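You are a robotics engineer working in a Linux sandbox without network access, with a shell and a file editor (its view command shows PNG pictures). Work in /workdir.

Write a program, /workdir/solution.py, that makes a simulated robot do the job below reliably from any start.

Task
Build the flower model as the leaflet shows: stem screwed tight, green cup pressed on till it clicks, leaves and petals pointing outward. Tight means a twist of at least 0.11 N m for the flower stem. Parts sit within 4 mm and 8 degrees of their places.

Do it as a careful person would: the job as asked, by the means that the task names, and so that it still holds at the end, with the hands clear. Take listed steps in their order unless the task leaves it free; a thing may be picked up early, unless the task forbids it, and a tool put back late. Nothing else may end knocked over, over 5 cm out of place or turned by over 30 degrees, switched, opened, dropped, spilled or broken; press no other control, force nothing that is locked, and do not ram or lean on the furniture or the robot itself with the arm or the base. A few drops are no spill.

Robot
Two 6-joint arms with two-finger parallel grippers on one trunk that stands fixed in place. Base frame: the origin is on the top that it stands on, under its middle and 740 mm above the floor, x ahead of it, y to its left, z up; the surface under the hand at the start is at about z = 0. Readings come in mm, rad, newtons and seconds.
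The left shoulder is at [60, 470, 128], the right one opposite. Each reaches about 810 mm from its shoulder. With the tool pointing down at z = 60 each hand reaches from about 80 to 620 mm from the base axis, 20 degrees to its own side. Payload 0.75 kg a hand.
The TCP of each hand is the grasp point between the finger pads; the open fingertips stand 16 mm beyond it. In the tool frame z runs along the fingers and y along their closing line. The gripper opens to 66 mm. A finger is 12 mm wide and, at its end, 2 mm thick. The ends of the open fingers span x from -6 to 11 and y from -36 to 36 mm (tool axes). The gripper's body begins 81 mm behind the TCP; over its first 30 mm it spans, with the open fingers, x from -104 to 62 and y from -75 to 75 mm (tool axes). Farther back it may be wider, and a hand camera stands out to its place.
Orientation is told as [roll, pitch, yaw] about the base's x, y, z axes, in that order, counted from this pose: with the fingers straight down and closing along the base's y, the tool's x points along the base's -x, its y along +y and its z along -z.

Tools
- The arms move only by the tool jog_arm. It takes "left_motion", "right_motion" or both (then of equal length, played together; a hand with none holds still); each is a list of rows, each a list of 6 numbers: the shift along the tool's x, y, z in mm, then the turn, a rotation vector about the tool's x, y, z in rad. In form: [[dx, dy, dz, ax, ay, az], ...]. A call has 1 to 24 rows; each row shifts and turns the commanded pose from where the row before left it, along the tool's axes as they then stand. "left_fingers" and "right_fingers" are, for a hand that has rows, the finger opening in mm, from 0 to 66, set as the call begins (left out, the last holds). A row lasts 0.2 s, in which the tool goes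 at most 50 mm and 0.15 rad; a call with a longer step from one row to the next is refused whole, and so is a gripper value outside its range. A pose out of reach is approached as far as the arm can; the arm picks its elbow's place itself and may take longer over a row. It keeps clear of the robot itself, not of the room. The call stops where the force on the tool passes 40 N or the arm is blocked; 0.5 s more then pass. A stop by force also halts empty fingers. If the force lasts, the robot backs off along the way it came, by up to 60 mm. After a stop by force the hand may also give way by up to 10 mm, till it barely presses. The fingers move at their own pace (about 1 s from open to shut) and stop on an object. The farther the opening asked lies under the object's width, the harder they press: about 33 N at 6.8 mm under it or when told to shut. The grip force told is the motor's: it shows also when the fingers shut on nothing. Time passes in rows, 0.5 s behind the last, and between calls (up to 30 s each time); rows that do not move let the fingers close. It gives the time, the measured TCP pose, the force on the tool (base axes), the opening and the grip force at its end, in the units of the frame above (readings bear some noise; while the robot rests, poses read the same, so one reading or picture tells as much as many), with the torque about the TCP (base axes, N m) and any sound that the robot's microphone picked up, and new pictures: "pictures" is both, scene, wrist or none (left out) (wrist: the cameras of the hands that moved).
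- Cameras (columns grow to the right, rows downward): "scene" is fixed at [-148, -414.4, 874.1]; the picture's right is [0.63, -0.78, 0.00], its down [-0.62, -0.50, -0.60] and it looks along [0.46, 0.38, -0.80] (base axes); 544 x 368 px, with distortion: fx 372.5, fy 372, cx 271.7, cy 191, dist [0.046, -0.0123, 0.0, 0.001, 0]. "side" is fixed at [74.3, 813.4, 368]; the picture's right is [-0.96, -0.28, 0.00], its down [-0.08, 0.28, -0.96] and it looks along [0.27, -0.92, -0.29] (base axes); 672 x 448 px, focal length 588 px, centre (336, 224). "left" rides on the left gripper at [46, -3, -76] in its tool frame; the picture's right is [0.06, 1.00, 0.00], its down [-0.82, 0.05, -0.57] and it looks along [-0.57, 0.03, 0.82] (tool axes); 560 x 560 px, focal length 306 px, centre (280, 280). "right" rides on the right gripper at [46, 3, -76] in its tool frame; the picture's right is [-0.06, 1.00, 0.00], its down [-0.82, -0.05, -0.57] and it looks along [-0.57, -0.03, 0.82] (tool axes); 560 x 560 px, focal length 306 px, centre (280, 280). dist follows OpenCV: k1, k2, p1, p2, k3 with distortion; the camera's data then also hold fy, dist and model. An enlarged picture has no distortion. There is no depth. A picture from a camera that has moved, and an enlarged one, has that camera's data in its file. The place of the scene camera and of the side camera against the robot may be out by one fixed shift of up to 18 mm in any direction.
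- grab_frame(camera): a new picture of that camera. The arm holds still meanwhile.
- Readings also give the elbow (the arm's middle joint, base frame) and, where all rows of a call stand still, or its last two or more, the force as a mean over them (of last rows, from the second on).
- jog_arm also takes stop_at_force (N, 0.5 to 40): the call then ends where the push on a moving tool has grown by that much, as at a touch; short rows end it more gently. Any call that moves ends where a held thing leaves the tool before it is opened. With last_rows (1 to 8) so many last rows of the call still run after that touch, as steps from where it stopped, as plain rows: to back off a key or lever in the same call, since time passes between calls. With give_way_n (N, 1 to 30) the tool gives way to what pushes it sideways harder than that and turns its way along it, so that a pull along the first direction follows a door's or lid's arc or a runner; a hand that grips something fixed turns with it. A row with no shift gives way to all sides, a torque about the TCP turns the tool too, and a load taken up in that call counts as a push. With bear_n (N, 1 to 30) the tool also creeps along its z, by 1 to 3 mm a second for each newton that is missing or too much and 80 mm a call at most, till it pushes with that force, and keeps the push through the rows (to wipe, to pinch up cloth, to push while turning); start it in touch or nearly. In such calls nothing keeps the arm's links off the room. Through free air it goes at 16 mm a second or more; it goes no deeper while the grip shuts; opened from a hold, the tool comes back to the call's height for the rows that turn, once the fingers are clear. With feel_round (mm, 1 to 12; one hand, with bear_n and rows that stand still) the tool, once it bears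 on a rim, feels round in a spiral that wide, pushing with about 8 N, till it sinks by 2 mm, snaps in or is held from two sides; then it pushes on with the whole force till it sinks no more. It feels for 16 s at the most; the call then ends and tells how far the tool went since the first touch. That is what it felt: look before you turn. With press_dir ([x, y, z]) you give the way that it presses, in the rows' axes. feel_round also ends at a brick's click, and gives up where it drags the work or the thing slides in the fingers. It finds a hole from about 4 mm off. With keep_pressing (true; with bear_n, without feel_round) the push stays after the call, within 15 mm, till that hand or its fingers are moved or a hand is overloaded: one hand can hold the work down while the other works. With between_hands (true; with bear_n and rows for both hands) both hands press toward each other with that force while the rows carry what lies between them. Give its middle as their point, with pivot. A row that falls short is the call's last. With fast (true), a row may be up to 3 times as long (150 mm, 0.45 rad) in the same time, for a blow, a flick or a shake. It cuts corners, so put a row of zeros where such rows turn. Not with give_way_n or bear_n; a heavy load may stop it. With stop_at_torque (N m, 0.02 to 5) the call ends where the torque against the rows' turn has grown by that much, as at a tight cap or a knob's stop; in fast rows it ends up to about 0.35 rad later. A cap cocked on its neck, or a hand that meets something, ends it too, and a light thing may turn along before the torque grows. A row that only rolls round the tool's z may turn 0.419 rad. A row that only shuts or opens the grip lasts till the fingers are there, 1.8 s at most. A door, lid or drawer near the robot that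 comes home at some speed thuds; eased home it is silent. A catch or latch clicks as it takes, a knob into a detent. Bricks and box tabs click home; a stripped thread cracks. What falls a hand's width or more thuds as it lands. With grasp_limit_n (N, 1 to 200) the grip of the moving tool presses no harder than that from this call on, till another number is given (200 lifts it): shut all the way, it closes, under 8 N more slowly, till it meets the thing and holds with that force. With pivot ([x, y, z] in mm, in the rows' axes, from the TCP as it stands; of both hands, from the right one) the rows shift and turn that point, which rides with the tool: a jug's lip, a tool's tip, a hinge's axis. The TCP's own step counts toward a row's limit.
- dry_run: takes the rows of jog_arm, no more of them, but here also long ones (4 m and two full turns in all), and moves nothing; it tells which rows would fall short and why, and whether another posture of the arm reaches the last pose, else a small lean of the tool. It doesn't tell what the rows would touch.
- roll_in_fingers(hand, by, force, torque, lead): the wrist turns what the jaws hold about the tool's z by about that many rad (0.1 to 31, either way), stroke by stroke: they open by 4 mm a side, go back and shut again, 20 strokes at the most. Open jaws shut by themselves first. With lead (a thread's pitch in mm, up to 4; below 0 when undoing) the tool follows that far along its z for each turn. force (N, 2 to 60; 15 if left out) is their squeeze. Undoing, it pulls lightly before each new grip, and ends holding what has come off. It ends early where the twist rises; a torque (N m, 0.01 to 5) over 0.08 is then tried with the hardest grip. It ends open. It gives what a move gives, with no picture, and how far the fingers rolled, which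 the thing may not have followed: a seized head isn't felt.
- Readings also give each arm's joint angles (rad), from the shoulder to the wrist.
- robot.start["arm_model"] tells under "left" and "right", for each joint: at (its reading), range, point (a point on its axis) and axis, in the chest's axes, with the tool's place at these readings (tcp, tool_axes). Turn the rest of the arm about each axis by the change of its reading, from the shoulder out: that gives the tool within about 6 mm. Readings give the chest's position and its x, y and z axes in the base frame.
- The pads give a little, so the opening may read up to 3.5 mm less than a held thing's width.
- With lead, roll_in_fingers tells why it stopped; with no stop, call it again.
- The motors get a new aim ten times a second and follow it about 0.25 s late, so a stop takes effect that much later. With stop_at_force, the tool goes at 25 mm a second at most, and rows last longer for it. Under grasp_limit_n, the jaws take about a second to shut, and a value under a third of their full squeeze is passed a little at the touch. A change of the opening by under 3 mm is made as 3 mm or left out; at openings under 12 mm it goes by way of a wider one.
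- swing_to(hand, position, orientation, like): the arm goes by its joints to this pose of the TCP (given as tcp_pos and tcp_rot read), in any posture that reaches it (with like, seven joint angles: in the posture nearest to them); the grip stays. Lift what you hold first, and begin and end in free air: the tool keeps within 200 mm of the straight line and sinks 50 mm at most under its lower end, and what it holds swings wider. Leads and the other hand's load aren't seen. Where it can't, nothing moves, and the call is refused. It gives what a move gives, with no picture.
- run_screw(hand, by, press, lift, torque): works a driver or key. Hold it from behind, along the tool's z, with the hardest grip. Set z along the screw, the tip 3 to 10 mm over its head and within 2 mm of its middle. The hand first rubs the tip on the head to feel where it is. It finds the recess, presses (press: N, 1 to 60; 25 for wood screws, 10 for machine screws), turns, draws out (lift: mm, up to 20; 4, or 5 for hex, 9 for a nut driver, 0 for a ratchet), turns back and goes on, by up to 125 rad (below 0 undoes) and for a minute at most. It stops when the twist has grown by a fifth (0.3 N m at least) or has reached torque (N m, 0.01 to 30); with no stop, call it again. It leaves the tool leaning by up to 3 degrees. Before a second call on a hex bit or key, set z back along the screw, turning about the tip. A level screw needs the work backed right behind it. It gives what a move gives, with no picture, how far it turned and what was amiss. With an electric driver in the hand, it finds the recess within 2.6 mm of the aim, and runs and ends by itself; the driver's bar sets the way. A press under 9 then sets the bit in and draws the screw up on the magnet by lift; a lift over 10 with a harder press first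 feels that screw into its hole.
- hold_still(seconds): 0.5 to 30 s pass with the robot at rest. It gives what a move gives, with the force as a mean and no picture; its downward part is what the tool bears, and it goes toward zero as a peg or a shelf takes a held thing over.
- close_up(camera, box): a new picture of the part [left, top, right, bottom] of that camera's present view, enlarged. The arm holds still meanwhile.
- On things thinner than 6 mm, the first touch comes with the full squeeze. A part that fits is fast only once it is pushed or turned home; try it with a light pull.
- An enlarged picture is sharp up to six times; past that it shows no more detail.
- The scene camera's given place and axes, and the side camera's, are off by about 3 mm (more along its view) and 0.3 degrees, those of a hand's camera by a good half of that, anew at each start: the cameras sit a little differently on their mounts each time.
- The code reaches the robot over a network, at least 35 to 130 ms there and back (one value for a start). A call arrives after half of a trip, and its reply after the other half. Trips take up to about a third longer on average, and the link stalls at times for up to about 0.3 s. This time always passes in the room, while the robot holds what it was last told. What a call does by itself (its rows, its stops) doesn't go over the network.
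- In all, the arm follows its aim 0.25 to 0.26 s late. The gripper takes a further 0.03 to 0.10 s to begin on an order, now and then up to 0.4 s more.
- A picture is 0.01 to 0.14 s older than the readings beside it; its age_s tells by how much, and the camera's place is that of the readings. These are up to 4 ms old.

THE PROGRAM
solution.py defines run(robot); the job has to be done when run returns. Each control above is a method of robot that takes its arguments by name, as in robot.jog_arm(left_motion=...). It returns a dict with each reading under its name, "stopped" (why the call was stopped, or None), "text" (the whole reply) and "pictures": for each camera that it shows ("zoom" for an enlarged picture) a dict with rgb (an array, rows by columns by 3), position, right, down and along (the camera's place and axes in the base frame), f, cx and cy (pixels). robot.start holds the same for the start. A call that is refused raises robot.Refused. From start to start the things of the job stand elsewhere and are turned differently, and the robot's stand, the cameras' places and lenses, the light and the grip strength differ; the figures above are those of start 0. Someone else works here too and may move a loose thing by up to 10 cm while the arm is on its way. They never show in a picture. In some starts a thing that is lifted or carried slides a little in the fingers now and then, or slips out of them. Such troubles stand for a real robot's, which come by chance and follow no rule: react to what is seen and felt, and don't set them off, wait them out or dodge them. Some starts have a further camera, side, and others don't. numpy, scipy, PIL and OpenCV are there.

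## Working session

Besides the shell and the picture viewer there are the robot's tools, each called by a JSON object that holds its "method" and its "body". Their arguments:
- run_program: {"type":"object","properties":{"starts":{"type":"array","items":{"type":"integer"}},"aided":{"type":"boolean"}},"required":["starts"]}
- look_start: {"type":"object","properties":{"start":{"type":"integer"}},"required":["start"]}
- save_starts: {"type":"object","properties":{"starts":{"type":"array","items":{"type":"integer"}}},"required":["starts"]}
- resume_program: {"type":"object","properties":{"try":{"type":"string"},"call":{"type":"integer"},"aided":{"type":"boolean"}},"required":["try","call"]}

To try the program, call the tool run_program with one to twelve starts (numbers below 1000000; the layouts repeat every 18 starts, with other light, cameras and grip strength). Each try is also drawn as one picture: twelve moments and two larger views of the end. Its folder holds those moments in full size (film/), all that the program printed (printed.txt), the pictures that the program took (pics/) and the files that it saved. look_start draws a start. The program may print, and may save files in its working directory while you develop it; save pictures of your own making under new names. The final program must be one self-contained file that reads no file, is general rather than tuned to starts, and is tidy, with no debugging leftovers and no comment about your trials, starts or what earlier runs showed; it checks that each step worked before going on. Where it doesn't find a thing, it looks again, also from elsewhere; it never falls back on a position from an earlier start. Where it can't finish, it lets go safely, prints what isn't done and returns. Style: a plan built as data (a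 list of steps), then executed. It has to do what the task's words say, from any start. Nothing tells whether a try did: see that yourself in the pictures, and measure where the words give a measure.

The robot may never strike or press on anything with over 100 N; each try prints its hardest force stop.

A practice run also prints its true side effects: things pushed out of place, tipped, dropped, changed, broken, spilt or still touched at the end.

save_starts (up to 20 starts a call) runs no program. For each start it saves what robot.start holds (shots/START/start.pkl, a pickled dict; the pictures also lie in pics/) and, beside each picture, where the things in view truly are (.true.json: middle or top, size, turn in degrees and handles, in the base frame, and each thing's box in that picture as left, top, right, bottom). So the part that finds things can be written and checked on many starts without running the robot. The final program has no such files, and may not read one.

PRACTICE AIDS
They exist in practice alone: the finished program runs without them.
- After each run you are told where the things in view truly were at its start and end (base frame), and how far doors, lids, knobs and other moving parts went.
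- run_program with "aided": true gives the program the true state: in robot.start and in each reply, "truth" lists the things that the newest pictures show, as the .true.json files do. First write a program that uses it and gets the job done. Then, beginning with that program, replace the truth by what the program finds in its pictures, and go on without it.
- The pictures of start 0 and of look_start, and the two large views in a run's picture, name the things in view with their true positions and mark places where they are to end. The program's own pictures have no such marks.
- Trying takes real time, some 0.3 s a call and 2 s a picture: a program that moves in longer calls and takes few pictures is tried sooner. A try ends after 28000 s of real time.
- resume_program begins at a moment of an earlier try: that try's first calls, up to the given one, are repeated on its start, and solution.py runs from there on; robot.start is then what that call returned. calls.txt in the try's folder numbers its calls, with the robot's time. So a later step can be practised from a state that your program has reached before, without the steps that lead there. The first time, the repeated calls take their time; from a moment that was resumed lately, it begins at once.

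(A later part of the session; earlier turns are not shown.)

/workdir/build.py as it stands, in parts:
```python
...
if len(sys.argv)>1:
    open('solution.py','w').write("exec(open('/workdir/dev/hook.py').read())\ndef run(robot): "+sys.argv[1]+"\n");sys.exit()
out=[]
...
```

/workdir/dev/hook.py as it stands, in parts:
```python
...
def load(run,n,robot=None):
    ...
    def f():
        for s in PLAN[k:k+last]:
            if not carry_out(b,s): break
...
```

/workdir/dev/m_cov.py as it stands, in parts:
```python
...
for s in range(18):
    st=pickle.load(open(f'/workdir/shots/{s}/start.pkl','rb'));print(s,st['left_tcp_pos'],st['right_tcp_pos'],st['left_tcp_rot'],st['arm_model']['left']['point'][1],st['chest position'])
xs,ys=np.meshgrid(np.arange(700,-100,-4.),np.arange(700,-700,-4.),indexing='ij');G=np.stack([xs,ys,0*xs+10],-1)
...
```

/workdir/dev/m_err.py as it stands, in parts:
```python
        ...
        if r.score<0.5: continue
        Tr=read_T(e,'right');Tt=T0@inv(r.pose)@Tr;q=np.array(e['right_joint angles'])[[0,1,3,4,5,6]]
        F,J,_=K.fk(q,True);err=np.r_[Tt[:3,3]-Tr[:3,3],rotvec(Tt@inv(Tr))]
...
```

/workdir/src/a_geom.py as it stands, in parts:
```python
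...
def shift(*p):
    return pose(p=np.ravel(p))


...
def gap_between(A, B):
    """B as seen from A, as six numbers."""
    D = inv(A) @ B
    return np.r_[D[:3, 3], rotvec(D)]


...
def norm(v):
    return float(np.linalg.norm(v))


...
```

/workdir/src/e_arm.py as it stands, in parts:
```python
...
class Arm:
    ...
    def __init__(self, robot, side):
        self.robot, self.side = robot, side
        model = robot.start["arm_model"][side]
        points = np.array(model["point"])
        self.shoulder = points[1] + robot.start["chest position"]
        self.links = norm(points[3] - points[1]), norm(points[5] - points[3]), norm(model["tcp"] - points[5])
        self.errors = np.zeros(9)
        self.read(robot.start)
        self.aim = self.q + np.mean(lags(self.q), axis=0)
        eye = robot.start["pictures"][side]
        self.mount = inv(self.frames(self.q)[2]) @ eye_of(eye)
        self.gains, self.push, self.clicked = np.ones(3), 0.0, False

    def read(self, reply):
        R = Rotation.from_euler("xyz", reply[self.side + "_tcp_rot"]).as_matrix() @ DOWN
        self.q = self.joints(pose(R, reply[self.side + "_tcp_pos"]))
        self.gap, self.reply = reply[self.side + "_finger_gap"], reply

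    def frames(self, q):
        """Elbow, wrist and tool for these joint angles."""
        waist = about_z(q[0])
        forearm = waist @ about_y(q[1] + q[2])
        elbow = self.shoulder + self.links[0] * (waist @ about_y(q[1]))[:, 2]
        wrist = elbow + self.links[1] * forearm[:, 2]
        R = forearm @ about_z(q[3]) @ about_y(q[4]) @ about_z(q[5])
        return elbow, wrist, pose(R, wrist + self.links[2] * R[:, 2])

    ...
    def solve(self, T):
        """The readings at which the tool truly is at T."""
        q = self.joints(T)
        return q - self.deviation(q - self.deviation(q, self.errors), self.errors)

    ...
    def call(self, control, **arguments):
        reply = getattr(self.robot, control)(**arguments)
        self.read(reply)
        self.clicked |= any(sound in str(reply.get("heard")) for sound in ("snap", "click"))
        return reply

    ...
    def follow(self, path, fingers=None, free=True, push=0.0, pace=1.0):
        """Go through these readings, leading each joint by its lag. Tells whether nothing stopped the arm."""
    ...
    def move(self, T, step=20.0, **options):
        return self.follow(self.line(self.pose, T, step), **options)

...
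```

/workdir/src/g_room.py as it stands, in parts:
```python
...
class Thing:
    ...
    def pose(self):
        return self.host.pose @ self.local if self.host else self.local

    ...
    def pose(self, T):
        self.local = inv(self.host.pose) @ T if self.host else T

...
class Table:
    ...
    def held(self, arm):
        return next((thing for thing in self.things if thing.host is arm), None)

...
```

View /workdir/v/a.png

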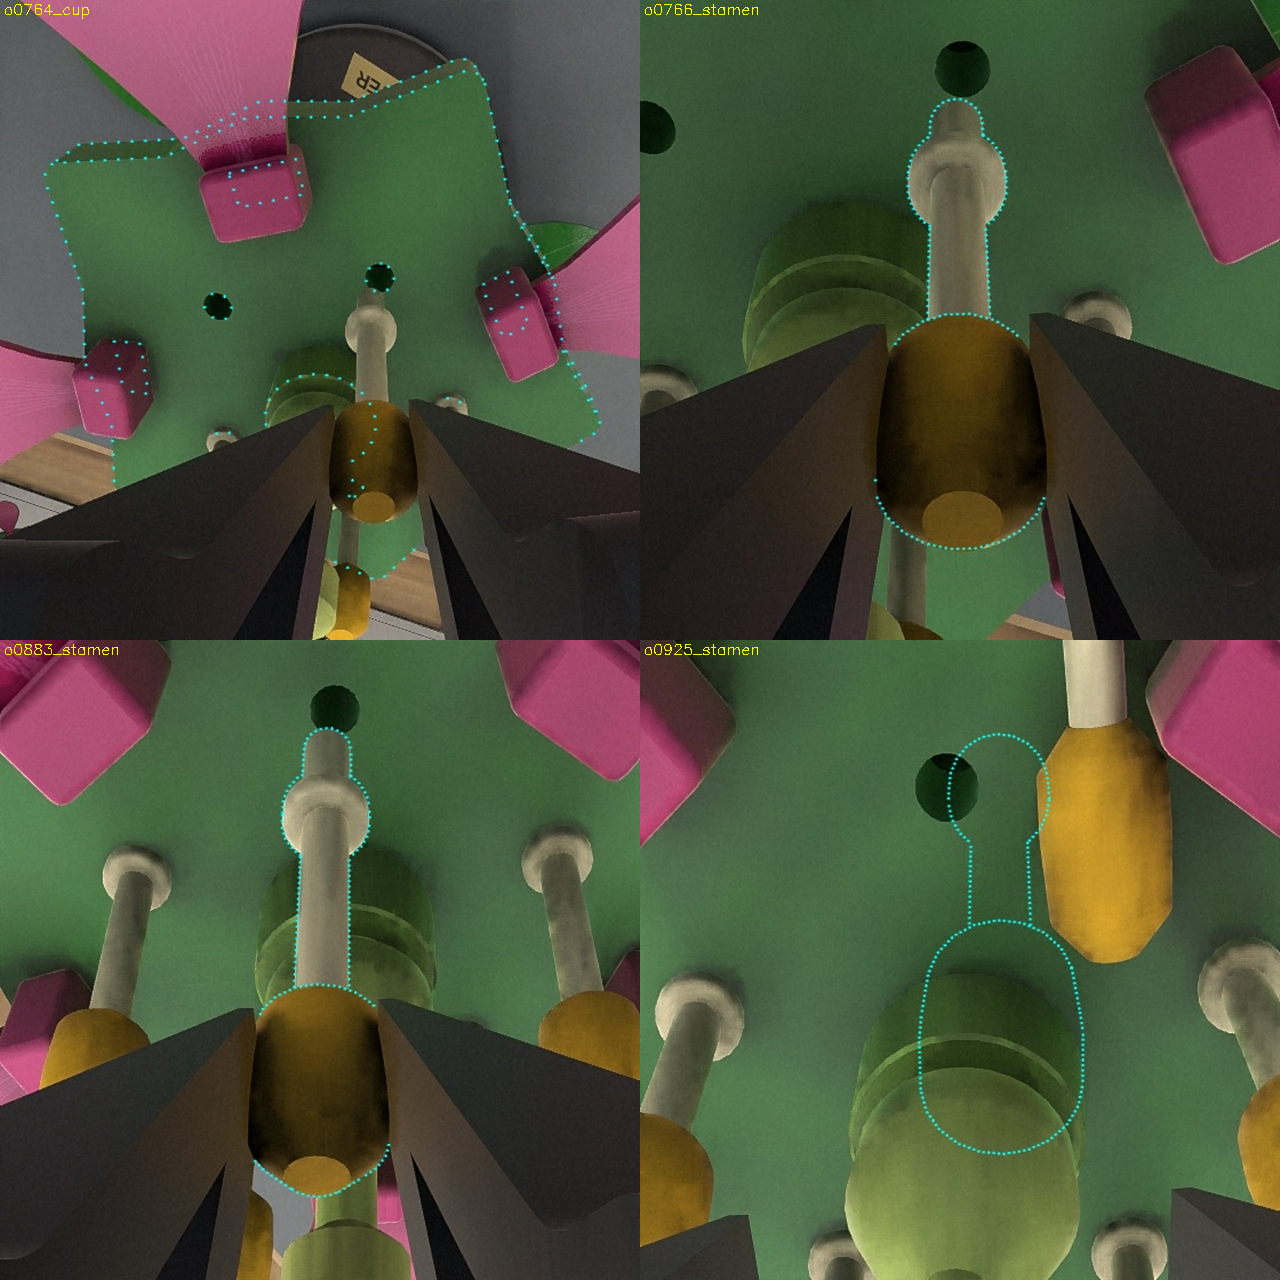

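```bash
cd /workdir && cat > dev/exp.py <<'EOF'
exec(open('/workdir/dev/hook.py').read())
def run(robot):
    b=load('050_start3',767,robot);seat=pickle.load(open('/workdir/runs/050_start3/seat.pkl','rb'));arm=b.arms[1]
    th=b.table.held(arm);tip=-14*Z
    tool=lambda xy,z: seat@shift(*xy,z)@inv(th.local)
    at=lambda q: put(inv(seat)@arm.tool(q)@th.local,tip)-tip
    def reach(goal,js):
        q=arm.q.copy()
        for _ in range(2):
            J=np.array([at(q+d)-at(q) for d in np.eye(6)[js]*1e-4]).T/1e-4
            q[js]+=np.linalg.solve(J,goal-at(q))
        return q
    rng=np.random.default_rng(1)
    for k in range(10):
        xy=rng.uniform(-3,3,2);goal=np.r_[xy,24]
        arm.move(tool(xy,40),5);arm.move(tool(xy,33),3);arm.move(tool(xy,28),3)
        s=f'{(at(arm.q)-goal).round(1)}'
        for n in range(4):
            q=reach(goal,[1,3,4]);d=q-arm.q;d[1]=0
            e=at(arm.q+np.eye(6)[1]*(q[1]-arm.q[1]))-goal
            s+=f' e{e[:2].round(1)}'
            if norm(e[:2])<0.25 or n==3: break
            q0=arm.q;arm.follow([arm.q+d]);s+=f' (asked {(d[3:5]/DEG).round(2)} got {((arm.q-q0)[1:5]/DEG).round(2)})'*(k<3)
        q0=arm.q;arm.follow([arm.q+np.eye(6)[1]*(q[1]-arm.q[1])],free=False)
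        print(s,' LAND',(at(arm.q)-goal).round(1),((arm.q-q0)/DEG).round(2))
EOF
echo "exec(open('/workdir/dev/exp.py').read())" > solution.py; grep -c . runs/050_start3/calls.txt; sed -n 765,768p runs/050_start3/calls.txt
```

```text
832
765 1022.3 s jog_arm
766 1022.4 s close_up
767 1023.6 s jog_arm
768 1023.7 s close_up
```

{"method": "resume_program", "body": {"try": "050_start3", "call": 767}}

```text
start 3: the program ran to its end; ended at 1090 s after 69 calls; force stops 0; side effects: flower stamen4 is still touched; picture: runs/051_start3/film.png
truly, at the start (base frame, mm): flower model base middle [306.0, -46.0, 26.0], turned -90.0 degrees; model petal middle [194.0, 283.0, 8.0], turned -30.0 degrees; model petal middle [339.0, 347.0, 11.0], turned -37.0 degrees; model petal middle [485.0, 361.0, 8.0], turned -89.0 degrees; model petal middle [189.0, 155.0, 8.0], turned 30.0 degrees; model petal middle [386.0, 148.0, 35.0], turned -90.0 degrees; model leaf middle [457.0, -356.0, 41.0], turned -90.0 degrees; model leaf middle [392.0, -357.0, 41.0], turned -90.0 degrees; model stamen middle [250.0, -211.0, 44.0], turned -90.0 degrees; model stamen middle [250.0, -253.0, 44.0], turned -90.0 degrees; model stamen middle [250.0, -295.0, 44.0], turned -90.0 degrees; model stamen middle [250.0, -337.0, 44.0], turned -90.0 degrees; model stamen middle [250.0, -379.0, 44.0], turned -90.0 degrees; model pistil middle [251.0, -158.0, 47.0], turned 36.0 degrees; flower stem middle [302.0, -246.0, 67.0], turned -90.0 degrees; sepal cup middle [396.0, -211.0, 34.0], turned -90.0 degrees
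truly, at the end (base frame, mm): flower model base middle [305.0, -42.0, 26.0], turned -94.0 degrees; model petal middle [330.0, -130.0, 186.0], turned -75.0 degrees; model petal middle [235.0, 17.0, 185.0], turned 141.0 degrees; model petal middle [398.0, -46.0, 182.0], turned -3.0 degrees; model petal middle [229.0, -91.0, 188.0], turned -147.0 degrees; model petal middle [339.0, 45.0, 181.0], turned 69.0 degrees; model leaf middle [282.0, 41.0, 50.0], turned 106.0 degrees; model leaf middle [270.0, -120.0, 50.0], turned -114.0 degrees; model stamen middle [250.0, -211.0, 44.0], turned -90.0 degrees; model stamen middle [298.0, -8.0, 194.0], turned -31.0 degrees; model stamen middle [335.0, -22.0, 193.0], turned -101.0 degrees; model stamen middle [272.0, -38.0, 218.0], turned -93.0 degrees; model stamen middle [333.0, -62.0, 194.0], turned -23.0 degrees; model pistil middle [307.0, -40.0, 213.0], turned 81.0 degrees; flower stem middle [305.0, -42.0, 91.0], turned -68.0 degrees; sepal cup middle [303.0, -34.0, 163.0], turned -165.0 degrees
[-1.1  0.5  3.1] e[-0.9  1. ] (asked [-0.25  0.11] got [ 0.45 -0.26 -0.29  1.12]) e[-0.9 -3.6] (asked [ 0.12 -0.78] got [-0.07  0.13  0.14 -1.28]) e[1.1 1.5] (asked [0.09 0.39] got [-0.04  0.26  0.15  0.02]) e[0.  0.7]  LAND [-1.1 -1.6  0.2] [-0.07  0.2  -0.5   0.13  0.96 -0.1 ]
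[1.4 1.2 3.2] e[1.6 1.6] (asked [0.18 0.45] got [-0.04  0.06  0.06  0.62]) e[ 0.3 -1.2] (asked [ 0.16 -0.22] got [-0.04  0.01  0.27  0.13]) e[-0.6 -1.6] (asked [ 0.03 -0.37] got [-0.05 -0.16 -0.04  0.04]) e[-0.4 -1.2]  LAND [ 0.   0.7 -2.1] [-0.    0.11  1.13  0.1  -1.29  0.04]
[-0.2  0.3  5.4] e[0.1 1.1] (asked [-0.07  0.22] got [ 0.04  0.12 -0.    0.04]) e[-0.1  0.4] (asked [-0.05  0.08] got [ 0.   -0.03  0.07  0.12]) e[ 0.  -0.1]  LAND [ 0.5 -2.9 -1.5] [-0.01  0.17  0.86 -0.29 -0.19 -0.04]
[ 0.5 -0.2  3.9] e[0.8 0.4] e[-0.8 -0.3] e[ 0.9 -0.2] e[0.9 1.3]  LAND [-0.4  1.6 -1. ] [-0.11  0.56  0.07  0.49  0.02 -0.06]
[-0.3  0.4  3.3] e[-0.1  0.9] e[ 0.7 -0.8] e[-1.4 -0.9] e[-0.4 -0. ]  LAND [ 2.1  1.9 -2.9] [-0.02  1.    0.05 -0.3  -0.54 -0.04]
[0.9 0.4 3.6] e[1.1 0.8] e[-1.6 -0.8] e[-0.2 -1.1] e[0.7 1.3]  LAND [1.1 1.8 1. ] [-0.21  0.    0.57  0.38 -0.65 -0.13]
[-0.3 -0.   6.5] e[0.1 0.9] e[-0.7 -3.3] e[-0.4 -0.4] e[1.5 2. ]  LAND [ 2.1  1.4 -0.9] [ 0.01  0.6   0.01 -0.18  0.1   0.11]
[-0.8  0.6  2.5] e[-0.6  0.9] e[ 0.5 -1.8] e[0.8 1. ] e[-2.  -2.2]  LAND [-1.3 -1.8  0.5] [-0.04  0.33 -0.06 -0.04 -0.11  0.01]
[-0.3  0.3  4.5] e[-0.1  0.9] e[-0.1 -2.1] e[0.2 1.6] e[ 1.  -1.2]  LAND [ 0.9 -2.4 -3.1] [-0.04  0.99 -0.24 -0.02  0.53 -0.02]
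[ 1.3 -0.4  4.6] e[1.6 0.2] e[-1.  -1.4] e[ 0.5 -0.9] e[ 0.5 -0.8]  LAND [ 0.3  1.4 -0.3] [ 0.01  0.25  0.57  0.23 -0.89  0.07]
```

```bash
cd /workdir && cat runs/051_start3/printed.txt | sed 's/  */ /g'
```

```text
[-1.1 0.5 3.1] e[-0.9 1. ] (asked [-0.25 0.11] got [ 0.45 -0.26 -0.29 1.12]) e[-0.9 -3.6] (asked [ 0.12 -0.78] got [-0.07 0.13 0.14 -1.28]) e[1.1 1.5] (asked [0.09 0.39] got [-0.04 0.26 0.15 0.02]) e[0. 0.7] LAND [-1.1 -1.6 0.2] [-0.07 0.2 -0.5 0.13 0.96 -0.1 ]
[1.4 1.2 3.2] e[1.6 1.6] (asked [0.18 0.45] got [-0.04 0.06 0.06 0.62]) e[ 0.3 -1.2] (asked [ 0.16 -0.22] got [-0.04 0.01 0.27 0.13]) e[-0.6 -1.6] (asked [ 0.03 -0.37] got [-0.05 -0.16 -0.04 0.04]) e[-0.4 -1.2] LAND [ 0. 0.7 -2.1] [-0. 0.11 1.13 0.1 -1.29 0.04]
[-0.2 0.3 5.4] e[0.1 1.1] (asked [-0.07 0.22] got [ 0.04 0.12 -0. 0.04]) e[-0.1 0.4] (asked [-0.05 0.08] got [ 0. -0.03 0.07 0.12]) e[ 0. -0.1] LAND [ 0.5 -2.9 -1.5] [-0.01 0.17 0.86 -0.29 -0.19 -0.04]
[ 0.5 -0.2 3.9] e[0.8 0.4] e[-0.8 -0.3] e[ 0.9 -0.2] e[0.9 1.3] LAND [-0.4 1.6 -1. ] [-0.11 0.56 0.07 0.49 0.02 -0.06]
[-0.3 0.4 3.3] e[-0.1 0.9] e[ 0.7 -0.8] e[-1.4 -0.9] e[-0.4 -0. ] LAND [ 2.1 1.9 -2.9] [-0.02 1. 0.05 -0.3 -0.54 -0.04]
[0.9 0.4 3.6] e[1.1 0.8] e[-1.6 -0.8] e[-0.2 -1.1] e[0.7 1.3] LAND [1.1 1.8 1. ] [-0.21 0. 0.57 0.38 -0.65 -0.13]
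[-0.3 -0. 6.5] e[0.1 0.9] e[-0.7 -3.3] e[-0.4 -0.4] e[1.5 2. ] LAND [ 2.1 1.4 -0.9] [ 0.01 0.6 0.01 -0.18 0.1 0.11]
[-0.8 0.6 2.5] e[-0.6 0.9] e[ 0.5 -1.8] e[0.8 1. ] e[-2. -2.2] LAND [-1.3 -1.8 0.5] [-0.04 0.33 -0.06 -0.04 -0.11 0.01]
[-0.3 0.3 4.5] e[-0.1 0.9] e[-0.1 -2.1] e[0.2 1.6] e[ 1. -1.2] LAND [ 0.9 -2.4 -3.1] [-0.04 0.99 -0.24 -0.02 0.53 -0.02]
[ 1.3 -0.4 4.6] e[1.6 0.2] e[-1. -1.4] e[ 0.5 -0.9] e[ 0.5 -0.8] LAND [ 0.3 1.4 -0.3] [ 0.01 0.25 0.57 0.23 -0.89 0.07]
```

```bash
cd /workdir && cat > dev/exp.py <<'EOF'
exec(open('/workdir/dev/hook.py').read())
def run(robot):
    b=load('050_start3',767,robot);seat=pickle.load(open('/workdir/runs/050_start3/seat.pkl','rb'));arm=b.arms[1]
    th=b.table.held(arm);tip=-14*Z
    at=lambda q: put(inv(seat)@arm.tool(q)@th.local,tip)-tip
    arm.move(shift(0,0,15)@arm.pose,5);q0=arm.q;p0=at(q0)
    def seq(name,f,n):
        print(name)
        for k in range(n):
            r=f(k);print('  ',((arm.q-q0)/DEG).round(2),(at(arm.q)-p0).round(1),r['time'],r['stopped'] or '')
    seq('zero',lambda k:arm.jog([[0]*6]),4)
    seq('hold',lambda k:arm.call('hold_still',seconds=0.5),2)
    seq('tiny',lambda k:arm.jog([[0.01*(-1)**k,0,0,0,0,0]]),6)
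    seq('tiny+3zero',lambda k:arm.jog([[0.01*(-1)**k,0,0,0,0,0]]+[[0]*6]*3),5)
    seq('down 0.5',lambda k:arm.jog([[0,0,0.5,0,0,0]]),10)
    seq('down 0.5 x5',lambda k:arm.jog([[0,0,0.1,0,0,0]]*5),6)
    seq('stop',lambda k:arm.jog([[0,0,0.5,0,0,0]],stop_at_force=20),6)
EOF

```

```text
(no output)
```

{"method": "resume_program", "body": {"try": "050_start3", "call": 767}}

```text
start 3: the program ran to its end; ended at 1064 s after 40 calls; force stops 0; side effects: flower stamen4 is still touched; picture: runs/052_start3/film.png
truly, at the start (base frame, mm): flower model base middle [306.0, -46.0, 26.0], turned -90.0 degrees; model petal middle [194.0, 283.0, 8.0], turned -30.0 degrees; model petal middle [339.0, 347.0, 11.0], turned -37.0 degrees; model petal middle [485.0, 361.0, 8.0], turned -89.0 degrees; model petal middle [189.0, 155.0, 8.0], turned 30.0 degrees; model petal middle [386.0, 148.0, 35.0], turned -90.0 degrees; model leaf middle [457.0, -356.0, 41.0], turned -90.0 degrees; model leaf middle [392.0, -357.0, 41.0], turned -90.0 degrees; model stamen middle [250.0, -211.0, 44.0], turned -90.0 degrees; model stamen middle [250.0, -253.0, 44.0], turned -90.0 degrees; model stamen middle [250.0, -295.0, 44.0], turned -90.0 degrees; model stamen middle [250.0, -337.0, 44.0], turned -90.0 degrees; model stamen middle [250.0, -379.0, 44.0], turned -90.0 degrees; model pistil middle [251.0, -158.0, 47.0], turned 36.0 degrees; flower stem middle [302.0, -246.0, 67.0], turned -90.0 degrees; sepal cup middle [396.0, -211.0, 34.0], turned -90.0 degrees
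truly, at the end (base frame, mm): flower model base middle [305.0, -42.0, 26.0], turned -94.0 degrees; model petal middle [330.0, -130.0, 186.0], turned -75.0 degrees; model petal middle [235.0, 17.0, 185.0], turned 141.0 degrees; model petal middle [398.0, -46.0, 182.0], turned -3.0 degrees; model petal middle [229.0, -91.0, 188.0], turned -147.0 degrees; model petal middle [339.0, 45.0, 181.0], turned 69.0 degrees; model leaf middle [282.0, 41.0, 50.0], turned 106.0 degrees; model leaf middle [270.0, -120.0, 50.0], turned -114.0 degrees; model stamen middle [250.0, -211.0, 44.0], turned -90.0 degrees; model stamen middle [298.0, -8.0, 194.0], turned -31.0 degrees; model stamen middle [335.0, -22.0, 193.0], turned -101.0 degrees; model stamen middle [273.0, -35.0, 220.0], turned -93.0 degrees; model stamen middle [333.0, -62.0, 194.0], turned -23.0 degrees; model pistil middle [307.0, -40.0, 213.0], turned 81.0 degrees; flower stem middle [305.0, -42.0, 91.0], turned -68.0 degrees; sepal cup middle [303.0, -34.0, 163.0], turned -165.0 degrees
1026.5 
   [ 0.01  0.07 -0.16 -0.    0.09  0.01] [-0.   0.2  0.2] 1027.3 
   [ 0.02  0.11 -0.24 -0.    0.13  0.01] [-0.   0.3  0.3] 1028.1 
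hold
   [ 0.02  0.11 -0.24 -0.    0.13  0.01] [-0.   0.3  0.3] 1029.2 
   [ 0.02  0.15 -0.32 -0.    0.17  0.02] [-0.   0.4  0.4] 1030.2 
tiny
   [ 0.03  0.18 -0.37 -0.    0.19  0.02] [-0.1  0.5  0.4] 1031.0 
   [ 0.03  0.18 -0.37 -0.    0.19  0.02] [-0.1  0.5  0.4] 1031.8 
   [ 0.03  0.18 -0.37 -0.    0.19  0.02] [-0.1  0.5  0.4] 1032.5 
   [ 0.    0.22 -0.48 -0.    0.26 -0.  ] [0.1 0.5 0.6] 1033.4 
   [ 0.    0.21 -0.44  0.01  0.23 -0.12] [0.1 0.5 0.5] 1034.2 
   [ 0.    0.2  -0.41  0.01  0.2  -0.12] [0.1 0.5 0.4] 1035.0 
tiny+3zero
   [ 0.01  0.18 -0.35  0.01  0.17 -0.1 ] [0.1 0.5 0.3] 1036.4 
   [ 0.01  0.16 -0.27  0.01  0.12 -0.1 ] [0.1 0.5 0.1] 1037.7 
   [ 0.01  0.24 -0.41  0.07  0.27 -0.09] [-0.3  0.4  0.1] 1039.1 
   [ 0.05  0.29 -0.48 -0.04  0.34 -0.08] [-0.2  0.3 -0. ] 1040.5 
   [ 0.06  0.27 -0.42 -0.04  0.31 -0.06] [-0.3  0.3 -0.1] 1041.9 
down 0.5
   [ 0.06  0.26 -0.38 -0.04  0.28 -0.06] [-0.3  0.3 -0.2] 1042.7 
   [ 0.06  0.26 -0.38 -0.04  0.28 -0.06] [-0.3  0.3 -0.2] 1043.4 
   [ 0.07  0.35 -0.4  -0.04  0.2  -0.06] [-0.1  0.8 -0.9] 1044.2 
   [ 0.06  0.3  -0.25 -0.03 -0.1  -0.06] [ 0.3  1.7 -1.1] 1045.0 
   [ 0.05  0.33 -0.26  0.   -0.07 -0.06] [ 0.2  1.6 -1.3] 1045.8 
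   [ 0.05  0.32 -0.23  0.01 -0.1  -0.06] [ 0.2  1.7 -1.4] 1046.5 
   [ 0.05  0.31 -0.16  0.01 -0.15 -0.06] [ 0.2  1.7 -1.6] 1047.3 
   [ 0.08  0.31  0.11 -0.1  -0.37 -0.05] [ 0.6  1.8 -3. ] 1048.1 
   [ 0.04  0.27  0.21  0.01 -0.47 -0.06] [ 0.5  2.  -3.1] 1048.9 
   [ 0.06  0.48  0.17 -0.03 -0.5  -0.16] [ 0.8  2.5 -4.7] 1049.6 
down 0.5 x5
   [ 0.04  0.26  1.23  0.02 -1.15 -0.15] [ 0.7  2.1 -8.2] 1051.2 
   [ 0.07  0.28  1.2  -0.09 -1.1  -0.14] [ 0.8  1.9 -8.3] 1052.8 
   [ 0.07  0.28  1.2  -0.09 -1.1  -0.14] [ 0.8  1.9 -8.3] 1054.4 
   [ 0.04  0.28  1.28 -0.01 -1.27 -0.15] [ 0.9  2.4 -8.6] 1056.0 
   [ 0.02  0.34  1.37 -0.02 -1.22 -0.17] [ 1.   1.9 -9.6] 1057.5 
   [ 0.02  0.34  1.37 -0.02 -1.22 -0.17] [ 1.   1.9 -9.6] 1059.1 
stop
   [ 0.04  0.26  1.58  0.02 -1.51 -0.14] [  0.9   2.6 -10. ] 1059.9 
   [ 0.05  0.27  1.59 -0.01 -1.58 -0.13] [  1.    2.9 -10.1] 1060.7 
   [ 0.05  0.14  2.49 -0.02 -2.14 -0.12] [  1.1   2.5 -13.6] 1061.4 
   [ 0.05  0.14  2.49 -0.02 -2.14 -0.12] [  1.1   2.5 -13.6] 1062.2 
   [ 0.05  0.14  2.49 -0.02 -2.14 -0.12] [  1.1   2.5 -13.6] 1063.0 
   [ 0.06  0.27  2.83  0.01 -2.37 -0.2 ] [  1.    2.7 -16.5] 1063.8
```

```bash
cd /workdir && cat > dev/exp.py <<'EOF'
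exec(open('/workdir/dev/hook.py').read())
def run(robot):
    b=load('050_start3',767,robot);seat=pickle.load(open('/workdir/runs/050_start3/seat.pkl','rb'));arm=b.arms[1]
    th=b.table.held(arm);tip=-14*Z
    at=lambda q: put(inv(seat)@arm.tool(q)@th.local,tip)-tip
    arm.move(shift(0,0,25)@arm.pose,5);q0=arm.q;p0=at(q0);J=lambda: np.array(arm.reply['right_joint angles'])[[0,1,3,4,5,6]];j0=J()
    print(arm.links,arm.shoulder,j0,q0);print(arm.robot.start['arm_model']['right'])
    def seq(name,f,n):
        print(name)
        for k in range(n):
            r=f(k);print('  ',((arm.q-q0)/DEG).round(2),((J()-j0)/DEG).round(2),(at(arm.q)-p0).round(1),r['right_tcp_pos'],r['right_tcp_rot'])
    def joint(j,d):
        def f(k):
            A=arm.frames(arm.aim)[2];arm.aim=arm.aim+np.eye(6)[j]*d*DEG
            return arm.jog([gap_between(A,arm.frames(arm.aim)[2]).tolist()])
        return f
    seq('zero',lambda k:arm.jog([[0]*6]),3)
    seq('wrist +',joint(4,0.15),8)
    seq('wrist -',joint(4,-0.15),8)
    seq('shoulder +',joint(1,0.2),14)
    seq('elbow +',joint(2,0.2),10)
EOF

```

```text
(no output)
```

{"method": "resume_program", "body": {"try": "050_start3", "call": 767}}

```text
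start 3: the program ran to its end; ended at 1059 s after 44 calls; force stops 0; side effects: flower stamen4 is still touched; picture: runs/053_start3/film.png
truly, at the start (base frame, mm): flower model base middle [306.0, -46.0, 26.0], turned -90.0 degrees; model petal middle [194.0, 283.0, 8.0], turned -30.0 degrees; model petal middle [339.0, 347.0, 11.0], turned -37.0 degrees; model petal middle [485.0, 361.0, 8.0], turned -89.0 degrees; model petal middle [189.0, 155.0, 8.0], turned 30.0 degrees; model petal middle [386.0, 148.0, 35.0], turned -90.0 degrees; model leaf middle [457.0, -356.0, 41.0], turned -90.0 degrees; model leaf middle [392.0, -357.0, 41.0], turned -90.0 degrees; model stamen middle [250.0, -211.0, 44.0], turned -90.0 degrees; model stamen middle [250.0, -253.0, 44.0], turned -90.0 degrees; model stamen middle [250.0, -295.0, 44.0], turned -90.0 degrees; model stamen middle [250.0, -337.0, 44.0], turned -90.0 degrees; model stamen middle [250.0, -379.0, 44.0], turned -90.0 degrees; model pistil middle [251.0, -158.0, 47.0], turned 36.0 degrees; flower stem middle [302.0, -246.0, 67.0], turned -90.0 degrees; sepal cup middle [396.0, -211.0, 34.0], turned -90.0 degrees
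truly, at the end (base frame, mm): flower model base middle [305.0, -42.0, 26.0], turned -94.0 degrees; model petal middle [330.0, -130.0, 186.0], turned -75.0 degrees; model petal middle [235.0, 17.0, 185.0], turned 141.0 degrees; model petal middle [398.0, -46.0, 182.0], turned -3.0 degrees; model petal middle [229.0, -91.0, 188.0], turned -147.0 degrees; model petal middle [339.0, 45.0, 181.0], turned 69.0 degrees; model leaf middle [282.0, 41.0, 50.0], turned 106.0 degrees; model leaf middle [270.0, -120.0, 50.0], turned -114.0 degrees; model stamen middle [250.0, -211.0, 44.0], turned -90.0 degrees; model stamen middle [298.0, -8.0, 194.0], turned -31.0 degrees; model stamen middle [335.0, -22.0, 193.0], turned -101.0 degrees; model stamen middle [272.0, -37.0, 211.0], turned -93.0 degrees; model stamen middle [333.0, -62.0, 194.0], turned -23.0 degrees; model pistil middle [307.0, -40.0, 213.0], turned 81.0 degrees; flower stem middle [305.0, -42.0, 91.0], turned -68.0 degrees; sepal cup middle [303.0, -34.0, 163.0], turned -165.0 degrees
.7, 269.3] [0.007, -0.054, 0.588]
   [ 0.02  1.68 -0.5   0.17  0.39 -0.41] [ 0.11  1.55 -0.4   0.06  0.29 -0.29] [  0.1   2.3 -11.6] [274.5, -39.2, 267.8] [0.002, -0.045, 0.588]
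   [ 0.05  1.73 -0.56  0.11  0.3  -0.46] [ 0.11  1.55 -0.4   0.06  0.17 -0.29] [  0.4   2.9 -11.7] [274.7, -38.7, 267.7] [0.002, -0.047, 0.589]
   [ 0.05  2.02 -0.68  0.06  0.29 -0.4 ] [ 0.11  1.78 -0.29  0.06  0.11 -0.29] [  0.9   3.6 -13.4] [275.2, -37.9, 265.9] [0.0, -0.045, 0.588]
   [ 0.01  1.99 -0.58  0.17  0.16 -0.41] [ 0.11  1.78 -0.29  0.06  0.   -0.29] [  0.9   3.9 -13.7] [275.3, -37.7, 265.6] [0.002, -0.045, 0.588]
   [ 0.09  2.68 -0.75 -0.01  0.27 -0.37] [ 0.11  2.46 -0.52  0.06  0.11 -0.29] [  1.4   4.7 -18.6] [275.9, -36.3, 260.7] [-0.006, -0.037, 0.588]
   [ 0.06  2.61 -0.18 -0.   -0.23 -0.39] [ 0.    2.58 -0.11  0.06 -0.23 -0.29] [  1.9   5.2 -20.9] [276.4, -35.9, 258.4] [-0.006, -0.037, 0.588]
   [ 0.05  2.9  -0.29  0.08  0.07 -0.38] [ 0.    2.69 -0.11  0.    0.   -0.29] [  1.4   4.7 -22.8] [276.1, -36.0, 256.5] [-0.009, -0.029, 0.588]
elbow +
   [ 0.05  2.89 -0.25  0.08  0.04 -0.38] [ 0.    2.75 -0.11  0.    0.   -0.29] [  1.4   4.7 -22.9] [276.1, -36.0, 256.4] [-0.009, -0.029, 0.588]
   [ 0.07  2.9  -0.23  0.02 -0.09 -0.37] [ 0.    2.75 -0.11  0.   -0.11 -0.29] [  1.7   5.2 -23.1] [276.3, -35.6, 256.2] [-0.009, -0.031, 0.588]
   [ 0.06  2.79  0.12  0.01 -0.12 -0.38] [ 0.    2.75  0.11  0.   -0.11 -0.29] [  1.4   4.1 -23.9] [276.1, -36.4, 255.4] [-0.011, -0.028, 0.588]
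   [ 0.02  2.81  0.84  0.08 -0.3  -0.39] [ 0.    2.75  0.92  0.   -0.4  -0.17] [  1.1   2.9 -27.7] [275.9, -37.1, 251.6] [-0.015, -0.019, 0.588]
   [ 0.06  2.81  1.13 -0.04 -0.46 -0.37] [ 0.    2.75  1.2   0.   -0.52 -0.17] [  1.2   2.8 -29.2] [275.9, -37.1, 250.1] [-0.018, -0.018, 0.588]
   [ 0.07  2.82  1.45 -0.02 -0.07 -0.36] [ 0.    2.75  1.49  0.   -0.11 -0.29] [ -0.1   0.3 -31. ] [274.9, -38.8, 248.4] [-0.024, -0.007, 0.588]
   [ 0.06  2.84  1.43 -0.02 -0.06 -0.37] [ 0.    2.75  1.49  0.   -0.11 -0.29] [  0.    0.3 -31. ] [275.0, -38.8, 248.4] [-0.024, -0.007, 0.588]
   [ 0.05  2.82  1.96 -0.03 -0.37 -0.38] [ 0.    2.75  2.12  0.   -0.4  -0.17] [  0.1   0.  -33.5] [275.1, -38.9, 245.9] [-0.026, -0.004, 0.588]
   [ 0.05  2.78  2.04 -0.03 -0.41 -0.38] [ 0.    2.75  2.12  0.   -0.4  -0.17] [  0.2  -0.1 -33.6] [275.1, -39.0, 245.8] [-0.026, -0.004, 0.588]
   [ 0.01  2.84  2.3   0.04 -0.37 -0.4 ] [ 0.    2.75  2.41  0.   -0.4  -0.17] [ -0.2  -0.9 -35.4] [274.9, -39.5, 244.0] [-0.028, 0.002, 0.588]
```

```bash
cd /workdir && cat runs/053_start3/printed.txt | sed 's/  */ /g' | head -40
```

```text
(305.9209701867461, 300.0044499669963, 199.8168411320727) [ 60. -470. 128.] [ 1.12 0.45 0.76 -0.02 1.87 0.53] [ 1.12 0.64 0.57 -0.02 1.86 0.53]
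{'at': [0.62535, -0.22393, 0.0, 1.43763, 0.00244, 1.94133, 0.62204], 'range': [[-3.05433, 3.05433], [-1.81514, 1.22173], [0.0, 0.0], [0.03491, 3.10669], [-3.05433, 3.05433], [-1.8326, 2.19911], [-3.05433, 3.05433]], 'point': [[60.0, -470.0, -48.0], [60.0, -470.0, 0.0], [60.0, -470.0, 0.0], [53.0, -475.0, 305.8], [205.0, -365.3, 375.7], [280.9, -310.5, 410.7], [279.6, -311.1, 305.9]], 'axis': [[0.0, 0.0, 1.0], [-0.5854, 0.8108, 0.0], [0.0, 0.0, 0.0], [-0.5854, 0.8108, 0.0], [0.7596, 0.5484, 0.3497], [-0.5861, 0.8102, 0.0024], [-0.0122, -0.0059, -0.9999]], 'slides': [False, False, False, False, False, False, False], 'tcp': [278.6, -311.7, 210.9], 'tool_axes': [[-0.9999, -0.0034, 0.0114], [-0.0035, 1.0, -0.0059], [-0.0114, -0.0059, -0.9999]]}
zero
 [ 0.01 0.02 -0.06 0.01 0.03 -0.1 ] [0. 0. 0. 0. 0. 0.] [-0.1 0.1 0.1] [273.4, -42.8, 279.5] [0.014, -0.07, 0.581]
 [ 0.02 0.04 -0.07 0.01 0.02 -0.09] [0. 0. 0. 0. 0.11 0. ] [-0.1 0.2 0. ] [273.4, -42.7, 279.4] [0.014, -0.07, 0.581]
 [ 0.02 0.05 -0.11 0.01 0.05 -0.1 ] [ 0. 0. -0.11 0. 0.11 0. ] [-0.1 0.2 0.1] [273.4, -42.7, 279.5] [0.014, -0.07, 0.581]
wrist +
 [ 0.02 0.08 -0.16 0.01 0.07 -0.09] [ 0. 0. -0.11 0. 0.11 0. ] [-0.1 0.3 0.1] [273.4, -42.6, 279.5] [0.014, -0.07, 0.581]
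 [ 0.02 0.08 -0.16 0.01 0.07 -0.09] [ 0. 0. -0.11 0. 0.11 0. ] [-0.1 0.3 0.1] [273.4, -42.6, 279.5] [0.014, -0.07, 0.581]
 [ 0.02 0.07 -0.12 0.01 0.04 -0.09] [ 0. 0. -0.11 0. 0.11 0. ] [-0.1 0.3 0. ] [273.4, -42.6, 279.4] [0.014, -0.07, 0.581]
 [ 0.01 0.18 -0.5 0.03 0.91 -0.33] [ 0. 0.06 -0.4 0. 0.86 -0.29] [-1.3 -2.3 0.8] [272.5, -44.5, 280.3] [0.009, -0.061, 0.585]
 [ 0.01 0.18 -0.5 0.03 0.91 -0.33] [ 0. 0.06 -0.4 0. 0.86 -0.29] [-1.3 -2.3 0.8] [272.5, -44.5, 280.3] [0.009, -0.061, 0.585]
 [ 0.01 0.16 -0.46 0.04 0.88 -0.38] [ 0. 0.06 -0.4 0. 0.86 -0.29] [-1.3 -2.3 0.7] [272.5, -44.5, 280.2] [0.009, -0.061, 0.586]
 [ 0.04 0.24 -0.4 -0.08 1.47 -0.38] [ 0. 0.06 -0.29 0. 1.38 -0.29] [-2.2 -5. -0.4] [271.7, -46.3, 279.2] [0.001, -0.051, 0.586]
 [-0.02 0.17 -0.66 0.04 1.66 -0.41] [ 0. 0.17 -0.69 0. 1.66 -0.29] [-2.4 -5.3 1.3] [271.6, -46.7, 281.0] [0.004, -0.052, 0.586]
wrist -
 [-0.01 0.2 -0.71 0.04 1.68 -0.4 ] [ 0. 0.17 -0.69 0. 1.66 -0.29] [-2.4 -5.2 1.3] [271.6, -46.6, 281.0] [0.004, -0.052, 0.586]
 [ 0. 0.29 -0.31 -0.02 0.96 -0.45] [ 0. 0.17 -0.11 0. 0.86 -0.29] [-1.2 -3. -1.2] [272.6, -44.8, 278.4] [0.005, -0.056, 0.587]
 [ 0.01 0.31 -0.28 -0.02 0.92 -0.44] [ 0. 0.17 0. 0. 0.8 -0.29] [-1.2 -2.8 -1.5] [272.6, -44.6, 278.1] [0.005, -0.056, 0.587]
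 [ 0.04 0.31 -0.28 -0.02 0.92 -0.42] [ 0.11 0.17 0. 0. 0.8 -0.29] [-1.4 -2.7 -1.5] [272.4, -44.5, 278.1] [0.005, -0.056, 0.587]
 [ 0.1 0.26 -0.14 -0.08 0.72 -0.38] [ 0.11 0.17 0. 0. 0.69 -0.29] [-1.4 -2.2 -1.7] [272.3, -44.1, 277.8] [0.005, -0.058, 0.587]
 [ 0.06 0.26 -0.55 -0.03 0.78 -0.35] [ 0.11 0.17 -0.4 0. 0.69 -0.29] [-1.1 -1.4 0.4] [272.6, -43.7, 279.9] [0.009, -0.063, 0.586]
 [ 0.06 0.64 -1.21 -0.03 1.05 -0.36] [ 0.11 0.57 -1.09 0. 0.97 -0.29] [-0.7 -0.4 0.5] [273.1, -42.7, 280.0] [0.009, -0.063, 0.586]
 [ 0.06 0.68 -0.86 -0.02 0.33 -0.35] [ 0.11 0.57 -0.69 0. 0.17 -0.29] [ 0.4 1.8 -1.2] [274.0, -40.9, 278.1] [0.012, -0.068, 0.586]
shoulder +
 [ 0.06 0.68 -0.86 -0.02 0.33 -0.35] [ 0.11 0.57 -0.69 0. 0.17 -0.29] [ 0.4 1.8 -1.2] [274.0, -40.9, 278.1] [0.012, -0.068, 0.586]
 [ 0.06 0.57 -0.41 -0.02 -0.02 -0.34] [ 0.11 0.57 -0.4 0. 0. -0.29] [ 0.5 2.1 -2.6] [274.1, -40.7, 276.7] [0.012, -0.068, 0.586]
 [ 0.03 1.07 -1.18 0.2 0.73 -0.36] [ 0.11 0.86 -0.97 0.06 0.57 -0.29] [-0.5 1.8 -3.1] [273.6, -40.5, 276.3] [0.011, -0.059, 0.587]
 [ 0.04 1.13 -1.06 0.19 0.43 -0.29] [ 0.11 0.86 -0.69 0.17 0.17 -0.29] [-0.1 2.9 -4.1] [274.0, -39.6, 275.3] [0.012, -0.061, 0.586]
 [ 0.05 1.32 -0.81 0.15 0.47 -0.4 ] [ 0.11 1.15 -0.69 0.06 0.4 -0.29] [-0.2 2.3 -7. ] [274.0, -39.7, 272.4] [0.007, -0.054, 0.588]
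 [ 0.07 1.26 -0.48 0.09 0.11 -0.39] [ 0.11 1.26 -0.52 0.06 0.11 -0.29] [ 0.3 3. -8.1] [274.3, -39.2, 271.3] [0.007, -0.056, 0.588]
 [ 0.04 1.33 -0.2 0.16 -0.15 -0.4 ] [ 0.11 1.26 -0.11 0.06 -0.23 -0.29] [ 0.5 3.4 -10. ] [274.6, -38.7, 269.3] [0.007, -0.054, 0.588]
 [ 0.02 1.68 -0.5 0.17 0.39 -0.41] [ 0.11 1.55 -0.4 0.06 0.29 -0.29] [ 0.1 2.3 -11.6] [274.5, -39.2, 267.8] [0.002, -0.045, 0.588]
 [ 0.05 1.73 -0.56 0.11 0.3 -0.46] [ 0.11 1.55 -0.4 0.06 0.17 -0.29] [ 0.4 2.9 -11.7] [274.7, -38.7, 267.7] [0.002, -0.047, 0.589]
 [ 0.05 2.02 -0.68 0.06 0.29 -0.4 ] [ 0.11 1.78 -0.29 0.06 0.11 -0.29] [ 0.9 3.6 -13.4] [275.2, -37.9, 265.9] [0.0, -0.045, 0.588]
 [ 0.01 1.99 -0.58 0.17 0.16 -0.41] [ 0.11 1.78 -0.29 0.06 0. -0.29] [ 0.9 3.9 -13.7] [275.3, -37.7, 265.6] [0.002, -0.045, 0.588]
 [ 0.09 2.68 -0.75 -0.01 0.27 -0.37] [ 0.11 2.46 -0.52 0.06 0.11 -0.29] [ 1.4 4.7 -18.6] [275.9, -36.3, 260.7] [-0.006, -0.037, 0.588]
 [ 0.06 2.61 -0.18 -0. -0.23 -0.39] [ 0. 2.58 -0.11 0.06 -0.23 -0.29] [ 1.9 5.2 -20.9] [276.4, -35.9, 258.4] [-0.006, -0.037, 0.588]
 [ 0.05 2.9 -0.29 0.08 0.07 -0.38] [ 0. 2.69 -0.11 0. 0. -0.29] [ 1.4 4.7 -22.8] [276.1, -36.0, 256.5] [-0.009, -0.029, 0.588]
elbow +
```

```bash
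cd /workdir && cat > dev/exp.py <<'EOF'
exec(open('/workdir/dev/hook.py').read())
def run(robot):
    b=load('050_start3',767,robot);seat=pickle.load(open('/workdir/runs/050_start3/seat.pkl','rb'));arm=b.arms[1]
    th=b.table.held(arm);tip=-14*Z
    at=lambda q: put(inv(seat)@arm.tool(q)@th.local,tip)-tip
    arm.move(shift(0,0,10)@arm.pose,5);R=arm.pose[:3,:3].T
    row=lambda v:[*(R@np.array(v,float)).tolist(),0,0,0]
    out=open('out.txt','w')
    def cyc(name,up,n,side=0,offs=[0]*6):
        P=[]
        for o in offs:
            o=np.array(o)*np.ones(2)
            arm.jog([row([o[0]+side,o[1]-side,up]),row([-side,side,0])]+[row([0,0,-up/n])]*n);P.append(at(arm.q))
        P=np.array(P);print(name,'mean',P.mean(0).round(1),'\n',(P-P[0]).round(1).T,file=out,flush=True)
    cyc('15/1',15,1,6);cyc('15/3',15,3,6);cyc('15/8',15,8,6);cyc('15/20',15,20,6);cyc('30/1',30,1,6)
    cyc('15/3 x steps',15,3,6,[0]+[(0.4,0)]*7)
    cyc('15/3 y steps',15,3,6,[0]+[(0,0.4)]*7)
EOF

```

```text
(no output)
```

{"method": "resume_program", "body": {"try": "050_start3", "call": 767}}

```text
start 3: the program ran to its end; ended at 1119 s after 47 calls; force stops 0; side effects: flower stamen4 is still touched; picture: runs/054_start3/film.png
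truly, at the start (base frame, mm): flower model base middle [306.0, -46.0, 26.0], turned -90.0 degrees; model petal middle [194.0, 283.0, 8.0], turned -30.0 degrees; model petal middle [339.0, 347.0, 11.0], turned -37.0 degrees; model petal middle [485.0, 361.0, 8.0], turned -89.0 degrees; model petal middle [189.0, 155.0, 8.0], turned 30.0 degrees; model petal middle [386.0, 148.0, 35.0], turned -90.0 degrees; model leaf middle [457.0, -356.0, 41.0], turned -90.0 degrees; model leaf middle [392.0, -357.0, 41.0], turned -90.0 degrees; model stamen middle [250.0, -211.0, 44.0], turned -90.0 degrees; model stamen middle [250.0, -253.0, 44.0], turned -90.0 degrees; model stamen middle [250.0, -295.0, 44.0], turned -90.0 degrees; model stamen middle [250.0, -337.0, 44.0], turned -90.0 degrees; model stamen middle [250.0, -379.0, 44.0], turned -90.0 degrees; model pistil middle [251.0, -158.0, 47.0], turned 36.0 degrees; flower stem middle [302.0, -246.0, 67.0], turned -90.0 degrees; sepal cup middle [396.0, -211.0, 34.0], turned -90.0 degrees
truly, at the end (base frame, mm): flower model base middle [305.0, -42.0, 26.0], turned -94.0 degrees; model petal middle [330.0, -130.0, 186.0], turned -75.0 degrees; model petal middle [235.0, 17.0, 185.0], turned 141.0 degrees; model petal middle [398.0, -46.0, 182.0], turned -3.0 degrees; model petal middle [229.0, -91.0, 188.0], turned -147.0 degrees; model petal middle [339.0, 45.0, 181.0], turned 69.0 degrees; model leaf middle [282.0, 41.0, 50.0], turned 106.0 degrees; model leaf middle [270.0, -120.0, 50.0], turned -114.0 degrees; model stamen middle [250.0, -211.0, 44.0], turned -90.0 degrees; model stamen middle [298.0, -8.0, 194.0], turned -31.0 degrees; model stamen middle [335.0, -22.0, 193.0], turned -101.0 degrees;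 model stamen middle [278.0, -30.0, 223.0], turned -93.0 degrees; model stamen middle [333.0, -62.0, 194.0], turned -23.0 degrees; model pistil middle [307.0, -40.0, 213.0], turned 81.0 degrees; flower stem middle [305.0, -42.0, 91.0], turned -68.0 degrees; sepal cup middle [303.0, -34.0, 163.0], turned -165.0 degrees
```

```bash
cd /workdir && cat runs/054_start3/out.txt | sed 's/  */ /g'
```

```text
15/1 mean [-1.2 2.1 32.1] 
 [[ 0. 0.7 2. 2.4 1.7 1.2]
 [ 0. -0.5 -0.6 0.1 -1. -0.1]
 [ 0. -5.6 1.3 -1.3 -6. -1.7]]
15/3 mean [-0.7 2.7 28.8] 
 [[ 0. -0.4 -0.5 -0.2 -1.5 -1. ]
 [ 0. -0.2 0. -0.6 1.1 0.9]
 [ 0. -2.4 -3.4 -3.5 -2.8 -3.3]]
15/8 mean [ 0.1 3.8 27.7] 
 [[ 0. 1.1 0.9 1.2 1.5 2.2]
 [ 0. 0.7 0.9 0.7 0.7 0.9]
 [ 0. 0.5 -1.3 -1.5 -3. -2.1]]
15/20 mean [ 0.1 4. 29.9] 
 [[ 0. -0.1 -0.5 -0. -0.7 -1.2]
 [ 0. -0.4 0.5 0.1 -0.3 -0.3]
 [ 0. 1.8 3. 2.2 3.2 4.4]]
30/1 mean [-0.7 4.3 32.1] 
 [[ 0. 0.3 2.6 2.1 1.3 1.6]
 [ 0. 1.6 -1. -0.1 -0.5 -1.3]
 [ 0. -1.8 -0.5 0.3 -1.5 -1.5]]
15/3 x steps mean [ 1.9 4. 32. ] 
 [[ 0. -0.1 1. 0.8 2.4 1.6 2.3 3.5]
 [ 0. -0.2 0.2 -0.8 -1.3 -0.8 -1. -1.7]
 [ 0. -0.1 5. -1. 0.9 -1.3 2.1 0.1]]
15/3 y steps mean [ 3.9 5.5 30.4] 
 [[ 0. -1.6 -0.1 -0.5 -1.3 0.3 1. -0.5]
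 [ 0. 1.3 0.5 1.5 2.4 2.5 2.6 4.1]
 [ 0. -0.9 -3.6 -0.4 -3.2 -5.2 -4.3 -5. ]]
```

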